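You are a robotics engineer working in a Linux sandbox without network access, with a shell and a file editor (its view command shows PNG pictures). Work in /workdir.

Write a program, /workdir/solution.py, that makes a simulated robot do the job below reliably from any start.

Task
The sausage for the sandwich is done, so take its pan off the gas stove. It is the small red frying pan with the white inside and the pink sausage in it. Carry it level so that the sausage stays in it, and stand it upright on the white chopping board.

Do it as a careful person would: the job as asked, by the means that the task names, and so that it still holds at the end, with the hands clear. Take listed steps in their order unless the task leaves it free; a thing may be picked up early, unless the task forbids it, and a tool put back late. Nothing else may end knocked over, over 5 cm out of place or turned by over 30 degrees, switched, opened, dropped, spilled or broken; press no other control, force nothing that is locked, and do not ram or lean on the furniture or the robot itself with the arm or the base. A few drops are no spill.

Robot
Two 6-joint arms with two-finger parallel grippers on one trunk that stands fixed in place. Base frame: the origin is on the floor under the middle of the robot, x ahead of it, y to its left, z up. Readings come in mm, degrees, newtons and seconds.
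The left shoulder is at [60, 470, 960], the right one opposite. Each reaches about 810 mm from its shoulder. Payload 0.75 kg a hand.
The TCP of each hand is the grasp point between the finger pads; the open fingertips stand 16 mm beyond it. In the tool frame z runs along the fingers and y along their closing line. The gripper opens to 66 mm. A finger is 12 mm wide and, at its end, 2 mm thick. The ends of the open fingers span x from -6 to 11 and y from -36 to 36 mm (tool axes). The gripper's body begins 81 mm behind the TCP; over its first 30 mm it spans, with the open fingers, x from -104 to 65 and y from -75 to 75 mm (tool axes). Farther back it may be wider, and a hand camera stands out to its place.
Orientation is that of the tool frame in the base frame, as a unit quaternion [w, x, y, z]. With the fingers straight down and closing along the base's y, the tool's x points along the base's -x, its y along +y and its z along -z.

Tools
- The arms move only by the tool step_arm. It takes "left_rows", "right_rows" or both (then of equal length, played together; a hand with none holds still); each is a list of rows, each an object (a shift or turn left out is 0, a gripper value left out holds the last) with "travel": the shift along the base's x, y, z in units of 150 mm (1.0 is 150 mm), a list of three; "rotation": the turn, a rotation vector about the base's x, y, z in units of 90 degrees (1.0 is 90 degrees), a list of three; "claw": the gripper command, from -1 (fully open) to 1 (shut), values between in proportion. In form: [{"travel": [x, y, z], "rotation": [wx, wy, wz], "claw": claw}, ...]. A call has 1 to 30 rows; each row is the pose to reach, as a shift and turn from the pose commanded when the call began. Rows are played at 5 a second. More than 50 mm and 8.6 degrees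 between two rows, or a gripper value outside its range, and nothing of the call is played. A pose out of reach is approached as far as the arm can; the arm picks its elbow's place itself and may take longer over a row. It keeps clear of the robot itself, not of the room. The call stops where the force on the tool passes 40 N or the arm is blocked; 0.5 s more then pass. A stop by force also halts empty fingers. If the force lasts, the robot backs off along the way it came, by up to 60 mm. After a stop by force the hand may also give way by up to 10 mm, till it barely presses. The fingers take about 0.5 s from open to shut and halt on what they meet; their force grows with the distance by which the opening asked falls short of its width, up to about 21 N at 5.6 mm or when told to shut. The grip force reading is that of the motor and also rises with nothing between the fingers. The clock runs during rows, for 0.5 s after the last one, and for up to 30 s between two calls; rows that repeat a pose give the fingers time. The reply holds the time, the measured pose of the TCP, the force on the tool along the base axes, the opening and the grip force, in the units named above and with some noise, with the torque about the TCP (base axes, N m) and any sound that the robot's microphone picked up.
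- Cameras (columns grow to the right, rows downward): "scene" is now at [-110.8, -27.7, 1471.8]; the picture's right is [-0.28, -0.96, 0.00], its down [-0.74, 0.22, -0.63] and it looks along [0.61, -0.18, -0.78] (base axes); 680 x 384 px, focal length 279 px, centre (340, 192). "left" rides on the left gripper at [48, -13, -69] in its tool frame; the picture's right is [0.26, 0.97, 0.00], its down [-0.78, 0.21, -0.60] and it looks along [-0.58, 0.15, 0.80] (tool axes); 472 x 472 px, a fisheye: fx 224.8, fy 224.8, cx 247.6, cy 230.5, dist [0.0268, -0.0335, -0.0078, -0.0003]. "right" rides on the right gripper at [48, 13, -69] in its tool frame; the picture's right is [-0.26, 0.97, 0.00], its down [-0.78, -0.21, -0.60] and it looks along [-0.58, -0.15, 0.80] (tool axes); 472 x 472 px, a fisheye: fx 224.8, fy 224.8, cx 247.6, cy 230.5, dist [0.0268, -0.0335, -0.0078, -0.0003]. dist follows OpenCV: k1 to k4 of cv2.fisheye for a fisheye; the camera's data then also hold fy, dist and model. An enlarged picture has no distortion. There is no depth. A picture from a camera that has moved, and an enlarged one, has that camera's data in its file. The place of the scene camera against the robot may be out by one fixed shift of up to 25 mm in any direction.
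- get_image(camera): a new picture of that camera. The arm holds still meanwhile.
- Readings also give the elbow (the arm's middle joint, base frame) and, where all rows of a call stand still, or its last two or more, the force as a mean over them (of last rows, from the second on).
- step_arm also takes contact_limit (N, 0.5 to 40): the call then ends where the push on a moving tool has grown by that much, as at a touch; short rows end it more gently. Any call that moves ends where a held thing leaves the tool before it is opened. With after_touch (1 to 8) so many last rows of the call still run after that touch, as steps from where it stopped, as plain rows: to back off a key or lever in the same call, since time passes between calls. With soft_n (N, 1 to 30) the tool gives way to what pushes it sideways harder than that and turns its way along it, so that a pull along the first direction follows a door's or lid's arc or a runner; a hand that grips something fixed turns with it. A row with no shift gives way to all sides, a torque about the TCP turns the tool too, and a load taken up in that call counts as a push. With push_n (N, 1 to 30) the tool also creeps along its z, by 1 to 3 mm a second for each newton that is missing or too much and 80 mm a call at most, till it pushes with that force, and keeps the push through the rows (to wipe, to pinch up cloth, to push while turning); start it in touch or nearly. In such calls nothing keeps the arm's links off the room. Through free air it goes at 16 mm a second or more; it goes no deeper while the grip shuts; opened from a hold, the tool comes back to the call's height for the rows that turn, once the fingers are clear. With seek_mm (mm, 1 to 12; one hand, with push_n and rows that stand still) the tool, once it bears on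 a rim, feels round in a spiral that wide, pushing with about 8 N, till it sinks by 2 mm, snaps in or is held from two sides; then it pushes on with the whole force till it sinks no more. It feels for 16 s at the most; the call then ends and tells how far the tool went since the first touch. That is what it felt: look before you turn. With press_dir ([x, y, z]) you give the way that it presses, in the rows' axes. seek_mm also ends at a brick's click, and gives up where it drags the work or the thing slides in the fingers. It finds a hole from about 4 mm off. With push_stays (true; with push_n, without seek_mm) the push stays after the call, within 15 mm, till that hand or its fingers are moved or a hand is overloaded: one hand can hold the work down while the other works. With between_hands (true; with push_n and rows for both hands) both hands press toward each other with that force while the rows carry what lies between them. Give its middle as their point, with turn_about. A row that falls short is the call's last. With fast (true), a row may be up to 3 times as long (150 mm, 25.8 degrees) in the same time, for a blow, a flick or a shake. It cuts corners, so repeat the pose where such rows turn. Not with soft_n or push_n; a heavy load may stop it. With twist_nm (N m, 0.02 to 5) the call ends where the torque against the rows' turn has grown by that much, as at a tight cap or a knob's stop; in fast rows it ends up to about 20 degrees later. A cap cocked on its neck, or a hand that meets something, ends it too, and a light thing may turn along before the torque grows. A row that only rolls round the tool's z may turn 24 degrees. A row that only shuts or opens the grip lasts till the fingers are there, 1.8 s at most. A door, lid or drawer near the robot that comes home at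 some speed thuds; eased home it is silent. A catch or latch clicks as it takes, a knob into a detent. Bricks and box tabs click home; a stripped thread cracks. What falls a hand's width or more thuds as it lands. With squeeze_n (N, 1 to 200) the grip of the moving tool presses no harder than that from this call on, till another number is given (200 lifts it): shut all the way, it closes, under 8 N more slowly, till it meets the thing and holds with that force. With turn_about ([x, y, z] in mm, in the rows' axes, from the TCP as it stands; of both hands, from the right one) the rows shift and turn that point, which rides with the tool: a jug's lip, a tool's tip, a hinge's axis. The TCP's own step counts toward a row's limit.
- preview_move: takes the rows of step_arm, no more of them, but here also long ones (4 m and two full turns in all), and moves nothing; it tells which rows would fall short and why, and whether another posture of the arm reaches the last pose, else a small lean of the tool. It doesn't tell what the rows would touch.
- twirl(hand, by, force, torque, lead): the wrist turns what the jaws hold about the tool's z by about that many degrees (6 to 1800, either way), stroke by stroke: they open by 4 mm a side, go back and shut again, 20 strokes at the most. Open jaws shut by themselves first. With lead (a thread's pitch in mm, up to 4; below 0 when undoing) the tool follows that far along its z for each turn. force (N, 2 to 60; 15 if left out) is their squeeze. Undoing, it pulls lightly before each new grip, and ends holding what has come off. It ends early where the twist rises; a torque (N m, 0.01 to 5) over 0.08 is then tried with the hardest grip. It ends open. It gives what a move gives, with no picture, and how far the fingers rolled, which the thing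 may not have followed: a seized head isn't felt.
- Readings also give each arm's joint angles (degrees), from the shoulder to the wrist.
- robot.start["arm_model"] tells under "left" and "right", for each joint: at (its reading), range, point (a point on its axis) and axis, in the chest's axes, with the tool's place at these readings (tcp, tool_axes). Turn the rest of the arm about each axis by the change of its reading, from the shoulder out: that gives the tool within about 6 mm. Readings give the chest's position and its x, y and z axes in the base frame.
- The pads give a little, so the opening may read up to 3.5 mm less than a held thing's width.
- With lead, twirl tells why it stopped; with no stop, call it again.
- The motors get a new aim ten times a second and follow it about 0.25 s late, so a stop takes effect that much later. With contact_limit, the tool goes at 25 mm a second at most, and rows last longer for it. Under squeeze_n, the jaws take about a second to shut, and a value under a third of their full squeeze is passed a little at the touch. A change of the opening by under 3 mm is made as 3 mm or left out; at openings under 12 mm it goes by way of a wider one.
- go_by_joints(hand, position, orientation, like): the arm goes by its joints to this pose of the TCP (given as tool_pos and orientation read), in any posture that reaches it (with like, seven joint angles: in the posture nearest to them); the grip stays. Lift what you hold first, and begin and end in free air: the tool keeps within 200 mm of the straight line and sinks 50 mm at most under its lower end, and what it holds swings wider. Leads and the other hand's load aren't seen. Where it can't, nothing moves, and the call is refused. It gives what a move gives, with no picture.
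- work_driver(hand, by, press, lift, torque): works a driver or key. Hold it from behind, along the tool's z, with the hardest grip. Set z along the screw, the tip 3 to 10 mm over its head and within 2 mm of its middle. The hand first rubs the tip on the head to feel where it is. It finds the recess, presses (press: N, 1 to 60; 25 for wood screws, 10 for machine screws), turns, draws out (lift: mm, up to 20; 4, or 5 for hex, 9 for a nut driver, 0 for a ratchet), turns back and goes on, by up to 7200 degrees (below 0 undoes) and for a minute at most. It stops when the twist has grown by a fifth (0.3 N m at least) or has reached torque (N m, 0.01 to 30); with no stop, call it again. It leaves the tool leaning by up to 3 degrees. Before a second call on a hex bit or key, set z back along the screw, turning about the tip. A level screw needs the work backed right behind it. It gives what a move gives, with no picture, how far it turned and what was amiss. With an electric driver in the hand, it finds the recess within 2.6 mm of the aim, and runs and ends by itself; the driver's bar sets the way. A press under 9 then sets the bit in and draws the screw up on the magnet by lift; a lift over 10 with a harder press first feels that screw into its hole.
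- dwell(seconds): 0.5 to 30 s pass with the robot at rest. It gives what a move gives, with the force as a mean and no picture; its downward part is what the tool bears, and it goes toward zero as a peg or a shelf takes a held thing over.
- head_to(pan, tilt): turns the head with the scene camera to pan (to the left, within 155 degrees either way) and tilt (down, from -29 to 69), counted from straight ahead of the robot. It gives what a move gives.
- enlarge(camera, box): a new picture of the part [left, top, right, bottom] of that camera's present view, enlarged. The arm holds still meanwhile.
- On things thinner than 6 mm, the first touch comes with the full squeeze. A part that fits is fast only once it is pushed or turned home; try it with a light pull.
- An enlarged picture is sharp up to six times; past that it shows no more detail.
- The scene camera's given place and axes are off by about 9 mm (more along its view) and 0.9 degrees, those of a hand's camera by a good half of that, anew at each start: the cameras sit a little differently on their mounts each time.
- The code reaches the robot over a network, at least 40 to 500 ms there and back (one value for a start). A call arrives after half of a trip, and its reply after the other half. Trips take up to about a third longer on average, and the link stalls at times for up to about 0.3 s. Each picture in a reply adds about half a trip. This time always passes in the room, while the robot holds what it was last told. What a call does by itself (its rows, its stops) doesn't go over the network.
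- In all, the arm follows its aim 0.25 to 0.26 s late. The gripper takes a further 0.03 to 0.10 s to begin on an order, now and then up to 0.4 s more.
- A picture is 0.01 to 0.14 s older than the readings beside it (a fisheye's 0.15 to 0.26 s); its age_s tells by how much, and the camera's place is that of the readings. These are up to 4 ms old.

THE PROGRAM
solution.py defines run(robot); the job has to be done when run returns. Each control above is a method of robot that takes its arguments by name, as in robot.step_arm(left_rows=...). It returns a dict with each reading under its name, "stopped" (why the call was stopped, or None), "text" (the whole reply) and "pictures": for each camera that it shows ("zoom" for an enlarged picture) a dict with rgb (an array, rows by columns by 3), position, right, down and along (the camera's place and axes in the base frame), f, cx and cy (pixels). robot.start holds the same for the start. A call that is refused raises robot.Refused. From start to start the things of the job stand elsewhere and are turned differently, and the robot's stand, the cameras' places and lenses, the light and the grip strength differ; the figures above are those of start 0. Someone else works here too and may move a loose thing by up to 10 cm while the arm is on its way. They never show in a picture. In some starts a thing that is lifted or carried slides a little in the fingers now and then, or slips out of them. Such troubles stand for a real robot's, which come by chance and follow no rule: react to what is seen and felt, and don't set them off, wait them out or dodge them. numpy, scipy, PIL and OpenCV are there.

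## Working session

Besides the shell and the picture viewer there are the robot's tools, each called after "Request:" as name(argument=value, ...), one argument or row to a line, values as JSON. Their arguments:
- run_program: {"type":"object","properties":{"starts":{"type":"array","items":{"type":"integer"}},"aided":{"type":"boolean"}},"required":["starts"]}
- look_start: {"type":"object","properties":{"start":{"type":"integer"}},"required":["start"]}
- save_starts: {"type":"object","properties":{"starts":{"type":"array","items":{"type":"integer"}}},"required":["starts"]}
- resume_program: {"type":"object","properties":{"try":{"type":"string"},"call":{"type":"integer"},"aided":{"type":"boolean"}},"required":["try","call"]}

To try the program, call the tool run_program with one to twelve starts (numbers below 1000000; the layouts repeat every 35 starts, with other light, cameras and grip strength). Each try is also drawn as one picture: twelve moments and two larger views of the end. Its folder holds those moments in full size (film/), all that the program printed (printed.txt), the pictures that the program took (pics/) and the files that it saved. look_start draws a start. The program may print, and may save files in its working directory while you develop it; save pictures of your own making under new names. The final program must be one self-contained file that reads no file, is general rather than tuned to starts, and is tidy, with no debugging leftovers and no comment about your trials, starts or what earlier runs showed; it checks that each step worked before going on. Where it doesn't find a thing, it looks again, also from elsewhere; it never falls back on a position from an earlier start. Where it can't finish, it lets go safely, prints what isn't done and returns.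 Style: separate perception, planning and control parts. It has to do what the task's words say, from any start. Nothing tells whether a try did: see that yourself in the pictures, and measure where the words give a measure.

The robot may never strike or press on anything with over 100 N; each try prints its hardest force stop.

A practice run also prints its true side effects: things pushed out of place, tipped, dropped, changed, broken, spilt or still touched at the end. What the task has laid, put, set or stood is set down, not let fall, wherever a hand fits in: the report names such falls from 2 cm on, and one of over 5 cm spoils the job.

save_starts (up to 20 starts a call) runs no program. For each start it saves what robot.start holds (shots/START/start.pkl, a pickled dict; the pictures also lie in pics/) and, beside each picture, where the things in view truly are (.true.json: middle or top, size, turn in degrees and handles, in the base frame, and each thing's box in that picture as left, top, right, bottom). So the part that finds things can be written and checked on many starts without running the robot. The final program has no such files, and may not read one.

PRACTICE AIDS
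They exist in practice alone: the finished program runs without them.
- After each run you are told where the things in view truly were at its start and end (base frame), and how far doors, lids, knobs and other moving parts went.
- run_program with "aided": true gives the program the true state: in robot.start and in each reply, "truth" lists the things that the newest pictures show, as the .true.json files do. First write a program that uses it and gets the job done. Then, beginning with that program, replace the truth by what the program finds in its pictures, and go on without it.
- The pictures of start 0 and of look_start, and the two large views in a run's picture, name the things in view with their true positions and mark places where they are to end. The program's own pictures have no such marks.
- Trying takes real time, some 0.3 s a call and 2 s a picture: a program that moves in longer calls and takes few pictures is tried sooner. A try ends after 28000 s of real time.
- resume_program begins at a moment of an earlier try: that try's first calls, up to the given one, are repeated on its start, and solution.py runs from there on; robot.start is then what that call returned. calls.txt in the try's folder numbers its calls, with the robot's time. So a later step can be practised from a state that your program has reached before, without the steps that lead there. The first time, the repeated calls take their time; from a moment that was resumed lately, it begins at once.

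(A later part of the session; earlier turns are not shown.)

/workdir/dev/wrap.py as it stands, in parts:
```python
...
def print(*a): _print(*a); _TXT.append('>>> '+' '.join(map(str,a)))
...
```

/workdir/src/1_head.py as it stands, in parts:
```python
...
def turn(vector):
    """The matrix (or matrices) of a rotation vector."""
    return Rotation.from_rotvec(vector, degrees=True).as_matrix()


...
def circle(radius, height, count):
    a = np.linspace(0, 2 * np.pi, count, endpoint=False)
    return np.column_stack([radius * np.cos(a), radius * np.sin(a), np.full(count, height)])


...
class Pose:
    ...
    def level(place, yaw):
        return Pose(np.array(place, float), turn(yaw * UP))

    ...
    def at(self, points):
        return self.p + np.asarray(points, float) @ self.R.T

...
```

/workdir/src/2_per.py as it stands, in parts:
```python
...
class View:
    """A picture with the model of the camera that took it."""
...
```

```bash
cd /workdir && cat runs/007_start1/trace.txt | cut -c1-230; ls runs/007_start1 runs/007_start1/film
```

```text
#1 t=4.1 r d=[ -55.4 -248.5  118.5] p=[ 302.4 -468.1 1151.5] ypr=[-0.1 90.3  0.5] F=[-1.  2. -7.] w=66.1  
#2 t=9.3 l d=[-39.2 368.5 119.7] p=[ 301.3  469.9 1154.4] ypr=[ 0.  90.3 -0.8] F=[-2. -1. -8.] w=66.1  
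      truth [551.0, -220.0, 920.0] 174.0 tilt 0 [889.0, 951.0]
   #5 locate_board [364.7 126.2 830.7] ypr=[-11.6   0.7  -0.1] [0.3 0.8 1.  1. ] 0.0s
      truth [551.0, -220.0, 920.0] 174.0 tilt 0 [889.0, 951.0]
   #6 locate_pan [ 611.2 -213.9  911.3] ypr=[174.6  -0.5   0.1] ['0.89/0.98'] 0.1s
   #6 holds_sausage True  0.0s
   #6 choose_grip [125.7   0.   27.5] ypr=[  0.   27.5 180. ]  0.0s
#7 t=18.5 r d=[ 150.4  269.5 -106.8] p=[ 448.2 -201.4 1043.1] ypr=[-5.2 62.9 -0.6] F=[-12. -13.  -6.] w=66.1  
   #9 finger_shift [ 4.   0.5 -6. ]  0.3s
   #9 locate_pan [ 621.4 -227.   911.6] ypr=[174.7   4.6   2. ] ['0.56/0.71', '0.56/0.71', '0.56/0.71', '0.56/0.71'] 0.7s
      truth [551.0, -220.0, 920.0] 174.0 tilt 0 [889.0, 951.0]
   #10 locate_pan [ 630.6 -228.2  909.5] ypr=[174.5   3.2   1.8] ['0.90/0.87'] 0.1s
   #10 choose_grip [125.7   0.   27.5] ypr=[  0.   27.5 180. ]  0.0s
#11 t=24.7 r d=[ 43.9 -11.9 -70.4] p=[ 492.9 -210.4  978.6] ypr=[-5.3 59.  -0.9] F=[3. 3. 7.] w=66.1  
   #13 finger_shift [ 4.   0.5 -6. ]  0.5s
   #13 locate_pan [ 626.6 -223.2  905.8] ypr=[175.2   2.8   1.8] ['0.73/0.00', '0.72/0.71'] 0.4s
      truth [551.0, -220.0, 920.0] 174.0 tilt 0 [889.0, 951.0]
   #14 locate_pan None ['0.24/0.38', '0.23/0.52', '0.24/0.63', '0.26/0.48'] 0.5s
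#15 t=30.8 r d=[  8.5  -1.1 -39.7] p=[ 502.2 -212.4  938.9] ypr=[-5.2 59.4 -1.9] F=[3. 4. 6.] w=66.1  
#16 t=32.8 r d=[  4.5  -0.4 -14.9] p=[ 506.5 -212.9  922.1] ypr=[-5.1 59.7 -2.2] F=[-2. -1.  4.] w=66.1  
#17 t=35.0 r d=[0] p=[ 507.  -212.5  921.3] ypr=[-5.  59.6 -1.8] F=[3. 4. 6.] w=20.3  
#18 t=38.2 r d=[-0.8 -0.4 34.6] p=[ 504.7 -215.7  931.6] ypr=[-5.6 54.5 -4. ] F=[14. 10. -8.] w=20.0  
#19 t=40.9 r d=[ 1.5  2.8 24.3] p=[ 504.9 -214.3  949.5] ypr=[-5.5 52.9 -2.7] F=[  8.   7. -10.] w=20.3  
#20 t=42.5 r d=[1.3 1.4 6.4] p=[ 505.1 -213.6  954.9] ypr=[-5.4 52.4 -2.4] F=[  3.   3. -11.] w=20.3  
      truth [550.0, -223.0, 951.0] 177.0 tilt 3 [908.0, 994.0]
   #21 locate_pan None ['0.41/0.37', '0.34/0.25', '0.34/0.25', '0.34/0.25'] 0.7s
#22 t=48.9 r d=[-267.4    0.7    1. ] p=[ 242.3 -207.4  980.3] ypr=[-4.8 49.8 -1.2] F=[ 6. 15. -4.] w=20.9  
#23 t=51.2 r d=[ -4.6  -5.5 -24.4] p=[ 235.  -215.3  962.5] ypr=[-5.2 51.6 -1. ] F=[-1.  6.  1.] w=20.9  
#24 t=52.9 r d=[ 2.7  2.4 -6.6] p=[ 237.2 -216.7  953.8] ypr=[-5.7 52.5 -2.5] F=[ -4. -13.  -6.] w=20.9  
      truth [279.0, -227.0, 944.0] 178.0 tilt 7 [888.0, 999.0]
   #25 locate_pan None ['0.39/0.17', '0.39/0.17', '0.39/0.17', '0.39/0.19'] 0.5s
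      truth [279.0, -227.0, 944.0] 178.0 tilt 7 [888.0, 1000.0]
   #27 locate_board [364.8 126.3 830.4] ypr=[-11.6   0.7  -0.1] [0.3 0.8 1.  1. ] 0.0s
#28 t=61.6 r d=[ 81.3 230.9 -68.8] p=[316.1  11.5 877.1] ypr=[64.5 53.7 -0.8] F=[-10. -16.  -2.] w=20.9  
#29 t=63.2 r d=[2.4 2.7 7.9] p=[320.2  12.2 879.1] ypr=[64.2 52.9 -2.2] F=[ -5. -12.  -3.] w=20.9  
#30 t=64.8 r d=[-1.7  2.   5.9] p=[319.3  14.6 881. ] ypr=[64.6 52.6 -2.3] F=[-1. -4. -4.] w=20.9  
      truth [343.0, 51.0, 882.0] -112.0 tilt 3 [840.0, 923.0]
   #31 locate_pan None ['1.00/0.23', '1.00/0.23', '1.00/0.23', '1.00/0.23'] 0.6s
      truth [343.0, 52.0, 882.0] -112.0 tilt 3 [840.0, 923.0]
   #32 locate_pan None ['1.00/0.19', '1.00/0.19', '1.00/0.19', '1.00/0.19'] 0.6s
#33 t=69.7 r d=[  0.   0. -20.] p=[321.4  19.9 875.2] ypr=[64.6 51.  -2.2] F=[1. 4. 3.] w=20.9  
      truth [345.0, 56.0, 877.0] -112.0 tilt 2 [839.0, 914.0]
   #34 locate_pan None ['1.00/0.19', '1.00/0.17', '1.00/0.17', '1.00/0.17'] 0.5s
#35 t=73.4 r d=[  0.   0. -20.] p=[321.3  19.4 856.7] ypr=[64.5 50.8 -2.2] F=[3. 2. 3.] w=20.9  
      truth [346.0, 55.0, 858.0] -113.0 tilt 2 [821.0, 896.0]
   #36 locate_pan None ['1.00/0.19', '1.00/0.19', '1.00/0.19', '1.00/0.19'] 0.5s
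#37 t=76.6 r d=[  0.    0.  -12.3] p=[321.3  19.9 846.4] ypr=[64.4 50.4 -2.2] F=[-2. -2.  4.] w=20.9  
      truth [347.0, 56.0, 849.0] -113.0 tilt 2 [812.0, 885.0]
   #38 locate_pan None ['1.00/0.19', '1.00/0.19', '1.00/0.19', '1.00/0.19'] 0.5s
#39 t=79.2 r d=[ 0.   0.  -5.3] p=[321.5  21.5 844.4] ypr=[64.3 50.1 -2.1] F=[ 0. -1.  5.] w=20.9  
      truth [347.0, 57.0, 847.0] -113.0 tilt 1 [813.0, 881.0]
   #40 locate_pan None ['1.00/0.17', '1.00/0.17', '1.00/0.17', '1.00/0.17'] 0.5s
#41 t=81.8 r d=[ 0.   0.  -4.3] p=[321.9  22.4 841.6] ypr=[64.2 49.7 -2. ] F=[-1.  1.  8.] w=20.9  
      truth [348.0, 58.0, 845.0] -113.0 tilt 0 [814.0, 876.0]
   #42 locate_pan None ['1.00/0.17', '1.00/0.17', '1.00/0.17', '1.00/0.17'] 0.5s
#43 t=84.4 r d=[ 0.  0. -4.] p=[322.4  23.4 841.3] ypr=[64.3 49.3 -2. ] F=[-2. -3. 10.] w=20.9  
      truth [348.0, 59.0, 845.0] -113.0 tilt 0 [812.0, 878.0]
   #44 locate_pan None ['1.00/0.19', '1.00/0.19', '1.00/0.19', '1.00/0.19'] 0.5s
#45 t=87.0 r d=[ 0.  0. -4.] p=[322.7  24.3 840.8] ypr=[64.4 48.9 -2. ] F=[-4. -4. 12.] w=20.9  
      truth [349.0, 60.0, 845.0] -113.0 tilt 1 [811.0, 879.0]
   #46 locate_pan None ['1.00/0.21', '1.00/0.21', '1.00/0.21', '1.00/0.21'] 0.6s
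#47 t=89.8 r d=[ 0.  0. -4.] p=[322.6  23.6 832.9] ypr=[64.4 49.3 -2.2] F=[ 1. -2. 10.] w=20.6  
      truth [348.0, 58.0, 843.0] -113.0 tilt 8 [785.0, 900.0]
   #48 locate_pan None ['0.99/0.21', '0.99/0.21', '0.98/0.21', '0.99/0.21'] 0.5s
#49 t=92.5 r d=[ 0.  0. -4.] p=[322.4  23.4 828.9] ypr=[64.4 49.4 -2.1] F=[-3. -3. 10.] w=20.6  
      truth [348.0, 57.0, 841.0] -113.0 tilt 12 [773.0, 910.0]
   #50 locate_pan [357.9 144.7 854.9] ypr=[-113.1   11.7    0.1] ['0.97/0.31', '0.97/0.29', '0.97/0.27', '0.97/0.27'] 0.6s
#51 t=95.4 r d=[ 0.   0.  -7.6] p=[323.5  25.7 828.9] ypr=[64.3 48.5 -2.1] F=[-4. -7. 15.] w=20.6  
      truth [349.0, 60.0, 841.0] -114.0 tilt 12 [773.0, 910.0]
   #52 locate_pan None ['0.98/0.19', '0.98/0.25', '0.98/0.23', '0.98/0.25'] 0.5s
#53 t=98.2 r d=[ 0.   0.  -8.4] p=[324.9  28.4 828.7] ypr=[64.1 47.4 -2.1] F=[-4. -5. 20.] w=20.6  
      truth [351.0, 62.0, 841.0] -114.0 tilt 12 [773.0, 909.0]
   #54 locate_pan None ['0.98/0.23', '0.98/0.23', '0.98/0.23', '0.98/0.23'] 0.4s
#55 t=101.1 r d=[ 0.   0.  -9.1] p=[326.2  30.5 828.8] ypr=[63.9 46.3 -2. ] F=[ -9. -13.  26.] w=20.6  
      truth [352.0, 64.0, 841.0] -114.0 tilt 12 [773.0, 909.0]
   #56 locate_pan None ['0.99/0.25', '0.99/0.23', '0.99/0.25', '0.99/0.23'] 0.5s
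#57 t=103.6 r d=[  0.   0. -10.] p=[327.3  32.6 828.6] ypr=[63.9 45.6 -2. ] F=[ 1.  3. -1.] w=20.6 stopped in row 4 (right hand): the force on the tool passed its limit at 40 N (the readings are from after the stop); the commanded
>>> Starting over: the right arm was stopped (stopped in row 4 (right hand): the force on the tool passed its limit at 40 N (the readings are from after the stop); the commanded pose is now the measured one).
#58 t=105.6 r d=[0] p=[330.5  30.4 828.6] ypr=[63.5 45.9 -1.8] F=[-1. -5.  1.] w=65.8  ['stops so far: 1, the hardest at 40 N']
#59 t=109.0 r d=[-17.8 -33.1  92.7] p=[310.5   1.4 913.9] ypr=[64.1 46.8 -2.1] F=[ 7. 15. -6.] w=66.1  ['stops so far: 1, the hardest at 40 N']
#60 t=115.9 r d=[ -11.5 -464.   236.1] p=[ 300.6 -459.9 1165.2] ypr=[-0.2 89.1 -0.5] F=[3. 1. 1.] w=66.1  ['stops so far: 1, the hardest at 40 N']
#61 t=117.5 r d=[ 1.  -7.4  0. ] p=[ 300.9 -467.7 1165.6] ypr=[-0.2 89.  -0.5] F=[-5.  1. -5.] w=66.1  ['stops so far: 1, the hardest at 40 N']
      truth [357.0, 70.0, 845.0] -110.0 tilt 0 [814.0, 876.0]
   #64 locate_board [364.1 127.1 830.6] ypr=[-11.8   0.7  -0.2] [0.2 0.8 1.  0.8] 0.0s
      truth [357.0, 70.0, 845.0] -110.0 tilt 0 [814.0, 876.0]
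   #65 locate_pan [360.3 155.  841.1] ypr=[-109.9   -0.5   -0.6] ['1.00/0.90'] 0.2s
   #65 holds_sausage True  0.0s
>>> The pan stands on the board, with the sausage in it.
runs/007_start1:
calls.txt
film
film.png
log.pkl
pics
printed.txt
solution.py
trace.txt

runs/007_start1/film:
00_0s.png
01_11s.png
02_25s.png
03_31s.png
04_49s.png
05_62s.png
06_77s.png
07_87s.png
08_98s.png
09_104s.png
10_116s.png
11_123s.png
```

```bash
cd /workdir && cat > dev/bias.py <<'E'
import sys,pickle,glob
exec(open('src/1_head.py').read()+open('src/2_per.py').read())
np.set_printoptions(precision=3,suppress=True,linewidth=200)
for run in sys.argv[1:]:
    L,F=pickle.load(open(f'{run}/log.pkl','rb'))
    obs=[]
    for name,j,raw,g,a,r in F:
        if L[j][0]!='enlarge' or L[j][1]['camera']!='scene' or r is None: continue
        T={t['name']:t for t in L[j][2]['truth']}
        v=View(raw); P=Pose(*r)
        if name=='locate_pan':
            t=T['red frying pan']
            if t['tilt']>0: continue
            Q=Pose.level([*t['centre'][:2],t['foot_top_z'][0]],t['yaw']); Q=Pose(Q.at([-83.5,0,0]),Q.R)
            pts=circle(90,39,4); obs.append((0,v.camera.p,P.at(pts),Q.at(pts)))
        else:
            t=[t for n,t in T.items() if 'chopping' in n][0]
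            if not obs: print(t)
            Q=Pose.level([*t['centre'][:2],814],t['yaw'])
            if abs((Q.yaw-P.yaw+180)%360-180)>45: Q=min((Pose.level(Q.p,Q.yaw+k) for k in (90,180,270)),key=lambda q:abs((q.yaw-P.yaw+180)%360-180))
            pts=circle(150,0,4); obs.append((1,v.camera.p,P.at(pts),Q.at(pts)))
    def res(x):
        return np.concatenate([(c+x[:3]+(x[6+k]*(p-c))@turn(x[3:6]).T-q).ravel() for k,c,p,q in obs])
    s=least_squares(res,[0,0,0,0,0,0,1,1]); print(run,s.x,np.abs(s.fun).max(),len(obs))
E
python3 dev/bias.py runs/007_start1 runs/007_start9; cut -c1-200 runs/007_start9/trace.txt | head -70
```

```text
{'name': 'white chopping board', 'top': [392.0, 153.0, 814.0], 'size': [240.0, 300.0], 'yaw': 168.0}
#1 t=4.9 r d=[ -29.6 -341.6  119.1] p=[ 303.2 -470.2 1153.9] ypr=[-0.  90.1  0.8] F=[5. 2. 1.] w=66.0  
#2 t=9.0 l d=[ -2.5 284.8  44.7] p=[ 300.   470.4 1151.9] ypr=[ 0.1 90.1 -0.6] F=[-3. -2. -7.] w=66.0  
      truth [651.0, -70.0, 920.0] 174.0 tilt 0 [889.0, 951.0]
   #5 locate_board [444.6 183.6 848.9] ypr=[ 0.2 -0.6  0.1] [1.  1.  1.  0.6] 0.0s
      truth [651.0, -70.0, 920.0] 174.0 tilt 0 [889.0, 951.0]
   #6 locate_pan [722.  -65.9 934. ] ypr=[174.    0.7  -0.2] ['1.00/1.00'] 0.1s
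   #6 holds_sausage True  0.0s
   #6 choose_grip [137.4  -1.8  32.6] ypr=[-22.   24.3 147.7]  0.0s
#7 t=19.6 r d=[237.6 396.2 -91.3] p=[ 537.2  -75.6 1057.2] ypr=[-13.5  61.   28.8] F=[-16. -16.  -8.] w=66.0  
   #9 finger_shift [-0.5  3.5  3.5]  0.3s
   #9 locate_pan [704.4 -83.1 868.2] ypr=[170.2  -5.5  -3.7] ['0.60/0.87'] 0.2s
      truth [651.0, -70.0, 920.0] 174.0 tilt 0 [889.0, 951.0]
   #10 locate_pan [714.7 -84.1 864. ] ypr=[170.4  -6.7  -3.9] ['0.87/0.00', '0.87/0.85'] 0.3s
   #10 choose_grip [149.1  -1.2  37.2] ypr=[-16.1  31.7 156.6]  0.0s
#11 t=25.8 r d=[ 15.7   1.  -92. ] p=[551.1 -72.8 967.8] ypr=[-15.7  63.4  23.3] F=[-5. -4.  1.] w=66.0  
   #13 finger_shift [-0.5  4.   3. ]  0.5s
   #13 locate_pan [724.  -96.3 864.5] ypr=[169.2  -6.5  -3.8] ['0.69/0.92'] 0.2s
      truth [651.0, -70.0, 920.0] 174.0 tilt 0 [889.0, 951.0]
   #14 locate_pan [723.7 -96.4 864.7] ypr=[169.2  -6.7  -3.7] ['0.91/0.54'] 0.2s
#15 t=31.6 r d=[ 23.1  -4.3 -33.9] p=[571.9 -78.3 929.9] ypr=[-16.9  63.9  22.4] F=[-17. -13.  -1.] w=66.0  
#16 t=33.7 r d=[  7.3   3.6 -10.3] p=[579.6 -74.2 919.2] ypr=[-17.2  63.6  22.5] F=[-18. -16.  -1.] w=66.0  
#17 t=36.4 r d=[0] p=[579.9 -74.1 919.3] ypr=[-17.2  63.6  22.6] F=[-12.  -9.   1.] w=19.2  
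#18 t=39.7 r d=[ 0.2 -0.  36.8] p=[581.3 -76.5 919.5] ypr=[-16.3  59.4  21.5] F=[24. 21. -6.] w=19.0  
#19 t=42.9 r d=[-1.2  2.4 36.6] p=[580.7 -73.7 949.8] ypr=[-14.8  57.3  22.7] F=[  5.   2. -12.] w=19.0  
#20 t=44.6 r d=[-0.6 -0.4  6.3] p=[581.1 -72.5 960.4] ypr=[-14.5  56.3  23.7] F=[19. 15. -7.] w=19.0  
      truth [652.0, -64.0, 967.0] 176.0 tilt 3 [925.0, 1010.0]
   #21 locate_pan None ['0.52/0.19', '0.52/0.21', '0.52/0.19', '0.52/0.17'] 0.5s
#22 t=51.4 r d=[-300.4   -1.6   -4.3] p=[280.1 -72.5 982.6] ypr=[-13.4  54.3  24.4] F=[ 6. 16. -6.] w=19.0  
#23 t=53.8 r d=[  0.6  -1.6 -26.5] p=[279.6 -76.3 970.3] ypr=[-14.7  56.4  24.9] F=[-1.  6.  0.] w=19.0  
#24 t=55.7 r d=[  1.1   2.2 -14.2] p=[279.5 -74.4 957.1] ypr=[-14.3  56.9  23.6] F=[-2. -7. -3.] w=19.0  
      truth [348.0, -58.0, 963.0] 179.0 tilt 5 [920.0, 1006.0]
   #25 locate_pan None ['0.80/0.02', '0.80/0.02', '0.80/0.02', '0.80/0.02'] 0.5s
      truth [348.0, -58.0, 963.0] 179.0 tilt 5 [920.0, 1005.0]
   #27 locate_board [445.9 184.8 847.4] ypr=[ 0.1 -0.7 -0.1] [0.8 1.  0.8 0.1] 0.0s
#28 t=64.2 r d=[ 86.6 116.8 -77.6] p=[365.5  39.5 874.8] ypr=[51.9 57.5 23.9] F=[-12. -15.  -0.] w=19.0  
      truth [389.0, 114.0, 858.0] -115.0 tilt 5 [811.0, 905.0]
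   #29 locate_pan [413.2 194.2 863.9] ypr=[-115.3   -4.7    1.2] ['1.00/0.33', '1.00/0.33', '1.00/0.33', '1.00/0.33'] 0.6s
#30 t=68.1 r d=[10.7  3.9 16.5] p=[374.9  44.5 879.1] ypr=[50.1 54.5 26. ] F=[ 4.  6. -3.] w=19.0  
#31 t=69.9 r d=[ 1.3 -1.1 12.2] p=[376.9  42.3 875.3] ypr=[48.7 54.5 26. ] F=[ 12.  16. -11.] w=19.0  
#32 t=72.0 r d=[-0.7  1.1 16. ] p=[377.7  43.8 891.1] ypr=[49.9 52.5 26.2] F=[ 12.  15. -12.] w=19.0  
      truth [403.0, 118.0, 880.0] -118.0 tilt 1 [848.0, 913.0]
   #33 locate_pan None ['1.00/0.29', '1.00/0.29', '1.00/0.29', '1.00/0.29'] 0.4s
      truth [403.0, 118.0, 881.0] -118.0 tilt 1 [848.0, 913.0]
   #34 locate_pan [432.2 198.5 893.6] ypr=[-118.7    0.3   -0.3] ['1.00/0.29', '1.00/0.31', '1.00/0.31', '1.00/0.31'] 0.5s
#35 t=76.7 r d=[  0.   0. -20.] p=[378.   45.4 891.4] ypr=[50.9 50.5 26.4] F=[ 6.  7. -1.] w=19.0  
      truth [403.0, 119.0, 883.0] -118.0 tilt 2 [845.0, 920.0]
   #36 locate_pan [431.7 201.3 897.9] ypr=[-118.4    1.9   -0.3] ['1.00/0.33', '1.00/0.33', '1.00/0.33', '1.00/0.33'] 0.5s
#37 t=80.5 r d=[  0.   0. -20.] p=[378.1  45.9 880.2] ypr=[51.3 49.5 26.4] F=[2. 2. 4.] w=19.0  
      truth [402.0, 120.0, 872.0] -118.0 tilt 2 [833.0, 912.0]
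   #38 locate_pan [431.  202.2 888.5] ypr=[-118.1    2.6   -0.3] ['1.00/0.33', '1.00/0.33', '1.00/0.33', '1.00/0.33'] 0.5s
#39 t=84.3 r d=[  0.   0. -20.] p=[377.8  45.8 860.3] ypr=[51.4 49.4 26.5] F=[1. 1. 2.] w=19.0  
      truth [401.0, 120.0, 852.0] -118.0 tilt 2 [813.0, 891.0]
   #40 locate_pan [429.4 202.5 868.3] ypr=[-117.8    2.5   -0.4] ['1.00/0.33', '1.00/0.33', '1.00/0.33', '1.00/0.33'] 0.5s
#41 t=87.6 r d=[  0.    0.  -12.8] p=[378.7  45.9 851.9] ypr=[51.8 48.8 26.1] F=[-1. -1.  4.] w=19.0  
      truth [400.0, 120.0, 844.0] -117.0 tilt 3 [804.0, 885.0]
   #42 locate_pan [428.9 203.1 861.6] ypr=[-117.5    3.    -0.1] ['1.00/0.31', '1.00/0.31', '1.00/0.31', '1.00/0.31'] 0.5s
#43 t=90.5 r d=[ 0.   0.  -7.9] p=[379.6  47.4 850.9] ypr=[52.1 47.9 26.3] F=[-0. -1.  8.] w=19.0  
      truth [401.0, 122.0, 844.0] -117.0 tilt 4 [801.0, 887.0]
   #44 locate_pan [429.7 205.  862.6] ypr=[-117.4    3.8   -0.1] ['1.00/0.31', '1.00/0.31', '1.00/0.31', '1.00/0.31'] 0.5s
#45 t=93.5 r d=[ 0.  0. -8.] p=[379.3  48.2 844.2] ypr=[52.4 47.7 26.2] F=[-2. -3.  8.] w=19.0  
      truth [402.0, 122.0, 843.0] -118.0 tilt 8 [787.0, 899.0]
   #46 locate_pan [432.5 205.9 867.3] ypr=[-118.4    8.1   -0.4] ['1.00/0.38', '1.00/0.38', '1.00/0.38', '1.00/0.38'] 0.6s
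#47 t=96.5 r d=[ 0.   0.  -7.9] p=[380.4  49.2 842.7] ypr=[52.4 47.2 26.4] F=[-4. -6. 13.] w=19.0  
      truth [403.0, 123.0, 842.0] -119.0 tilt 9 [784.0, 901.0]
   #48 locate_pan [433.5 207.  868.5] ypr=[-118.7    9.    -0.6] ['1.00/0.40'] 0.2s
#49 t=99.1 r d=[ 0.  0. -8.] p=[381.7  50.7 842.7] ypr=[52.6 46.3 26.5] F=[ -8. -10.  18.] w=19.0  
      truth [403.0, 124.0, 842.0] -118.0 tilt 9 [783.0, 902.0]
   #50 locate_pan [433.9 208.7 868.4] ypr=[-118.5    9.    -0.8] ['1.00/0.40'] 0.1s
#51 t=101.7 r d=[ 0.   0.  -7.9] p=[383.1  52.2 842.5] ypr=[53.  45.4 26.4] F=[-10. -13.  22.] w=19.0  
      truth [404.0, 126.0, 842.0] -118.0 tilt 9 [783.0, 902.0]Traceback (most recent call last):
  File "/workdir/dev/bias.py", line 19, in <module>
    Q=Pose.level([*t['centre'][:2],814],t['yaw'])
                   ~^^^^^^^^^^
KeyError: 'centre'
```

```bash
cd /workdir && python3 - <<'E'
import pickle
for r in ('007_start1','007_start9'):
    L,F=pickle.load(open(f'runs/{r}/log.pkl','rb'))
    for t in L[4][2]['truth']:
        if 'board' in t['name'] or 'red' in t['name'] or 'saus' in t['name']: print(t)
E
cat runs/007_start1/printed.txt | head -40
```

```text
{'name': 'red frying pan', 'centre': [551.0, -220.0, 920.0], 'size': [348.0, 181.0, 62.0], 'yaw': 174.0, 'tilt': 0, 'foot_top_z': [889.0, 951.0]}
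{'name': 'white chopping board', 'top': [392.0, 153.0, 814.0], 'size': [240.0, 300.0], 'yaw': 168.0}
{'name': 'red frying pan', 'centre': [651.0, -70.0, 920.0], 'size': [348.0, 181.0, 62.0], 'yaw': 174.0, 'tilt': 0, 'foot_top_z': [889.0, 951.0]}
{'name': 'white chopping board', 'top': [448.0, 134.0, 814.0], 'size': [240.0, 300.0], 'yaw': 0.0}
Starting over: the right arm was stopped (stopped in row 4 (right hand): the force on the tool passed its limit at 40 N (the readings are from after the stop); the commanded pose is now the measured one).
The pan stands on the board, with the sausage in it.
```

```bash
cd /workdir && sed -i "s/Q=Pose.level(\[\*t\['centre'\]\[:2\],814\],t\['yaw'\])/Q=Pose.level(t['top'],t['yaw'])/; /if not obs: print/d; s/@turn(x\[3:6\]).T-q)/@turn(x[3:6]).T-q-k*x[8]*np.array([0,1,0]))/; s/\[0,0,0,0,0,0,1,1\]/[0,0,0,0,0,0,1,1,0]/" dev/bias.py && python3 dev/bias.py runs/007_start1 runs/007_start9
```

```text
runs/007_start1 [ 15.099  -6.316 -29.007   0.388  -0.914  -0.794   1.005   0.996 -35.734] 5.515827917511729 5
runs/007_start9 [  8.871  -6.82  -32.382  -0.025   0.489  -0.307   1.011   0.997  39.41 ] 2.3935695281630274 5
```

```bash
cd /workdir && python3 - <<'E'
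import json,glob,os,numpy as np
for s in sorted(map(int,os.listdir('shots'))):
    T={}
    for f in glob.glob(f'shots/{s}/**/*.true.json',recursive=True):
        d=json.load(open(f)); d=d if isinstance(d,list) else d.get('things',d)
        for t in d: T[t['name']]=t
    p=T.get('red frying pan'); b=T.get('white chopping board')
    print(s,p and p['centre'],b and (b['top'],b['yaw']))
E
```

```text
0 [651.0, -220.0, 920.0] ([466.0, 75.0, 814.0], 179.0)
1 [551.0, -220.0, 920.0] ([392.0, 153.0, 814.0], 168.0)
3 [551.0, -170.0, 920.0] ([348.0, 93.0, 814.0], -179.0)
4 [601.0, -70.0, 920.0] ([397.0, 230.0, 814.0], -175.0)
6 [601.0, -170.0, 920.0] ([423.0, 50.0, 814.0], 0.0)
7 [651.0, -120.0, 920.0] ([439.0, 171.0, 814.0], 178.0)
8 [551.0, -220.0, 920.0] ([369.0, -37.0, 814.0], 0.0)
9 [651.0, -70.0, 920.0] ([448.0, 134.0, 814.0], 0.0)
10 [601.0, -170.0, 920.0] ([373.0, 69.0, 814.0], 0.0)
11 [551.0, -220.0, 920.0] ([345.0, -24.0, 814.0], 0.0)
12 [551.0, -170.0, 920.0] ([343.0, 108.0, 814.0], 174.0)
13 [601.0, -170.0, 920.0] ([408.0, 142.0, 814.0], 3.0)
14 [601.0, -120.0, 920.0] ([403.0, 87.0, 814.0], -1.0)
16 [601.0, -120.0, 920.0] ([407.0, 147.0, 814.0], 178.0)
17 [651.0, -120.0, 920.0] ([433.0, 172.0, 814.0], -174.0)
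18 [551.0, -270.0, 920.0] ([338.0, -75.0, 814.0], -2.0)
19 [601.0, -220.0, 920.0] ([456.0, 73.0, 814.0], -6.0)
20 [601.0, -170.0, 920.0] ([385.0, 154.0, 814.0], -174.0)
21 [651.0, -220.0, 920.0] ([436.0, -11.0, 814.0], 2.0)
22 [601.0, -170.0, 920.0] ([417.0, 135.0, 814.0], 180.0)
23 [601.0, -120.0, 920.0] ([399.0, 161.0, 814.0], -178.0)
24 [551.0, -220.0, 920.0] ([351.0, 62.0, 814.0], -175.0)
27 [601.0, -120.0, 920.0] ([397.0, 149.0, 814.0], 177.0)
28 [551.0, -220.0, 920.0] ([380.0, 160.0, 814.0], 171.0)
29 [551.0, -170.0, 920.0] ([333.0, 37.0, 814.0], 1.0)
30 [601.0, -170.0, 920.0] ([392.0, 91.0, 814.0], 178.0)
31 [551.0, -220.0, 920.0] ([337.0, 146.0, 814.0], 179.0)
32 [601.0, -170.0, 920.0] ([378.0, 35.0, 814.0], -2.0)
33 [551.0, -70.0, 920.0] ([345.0, 212.0, 814.0], 176.0)
40 [601.0, -120.0, 920.0] ([379.0, 116.0, 814.0], -4.0)
```

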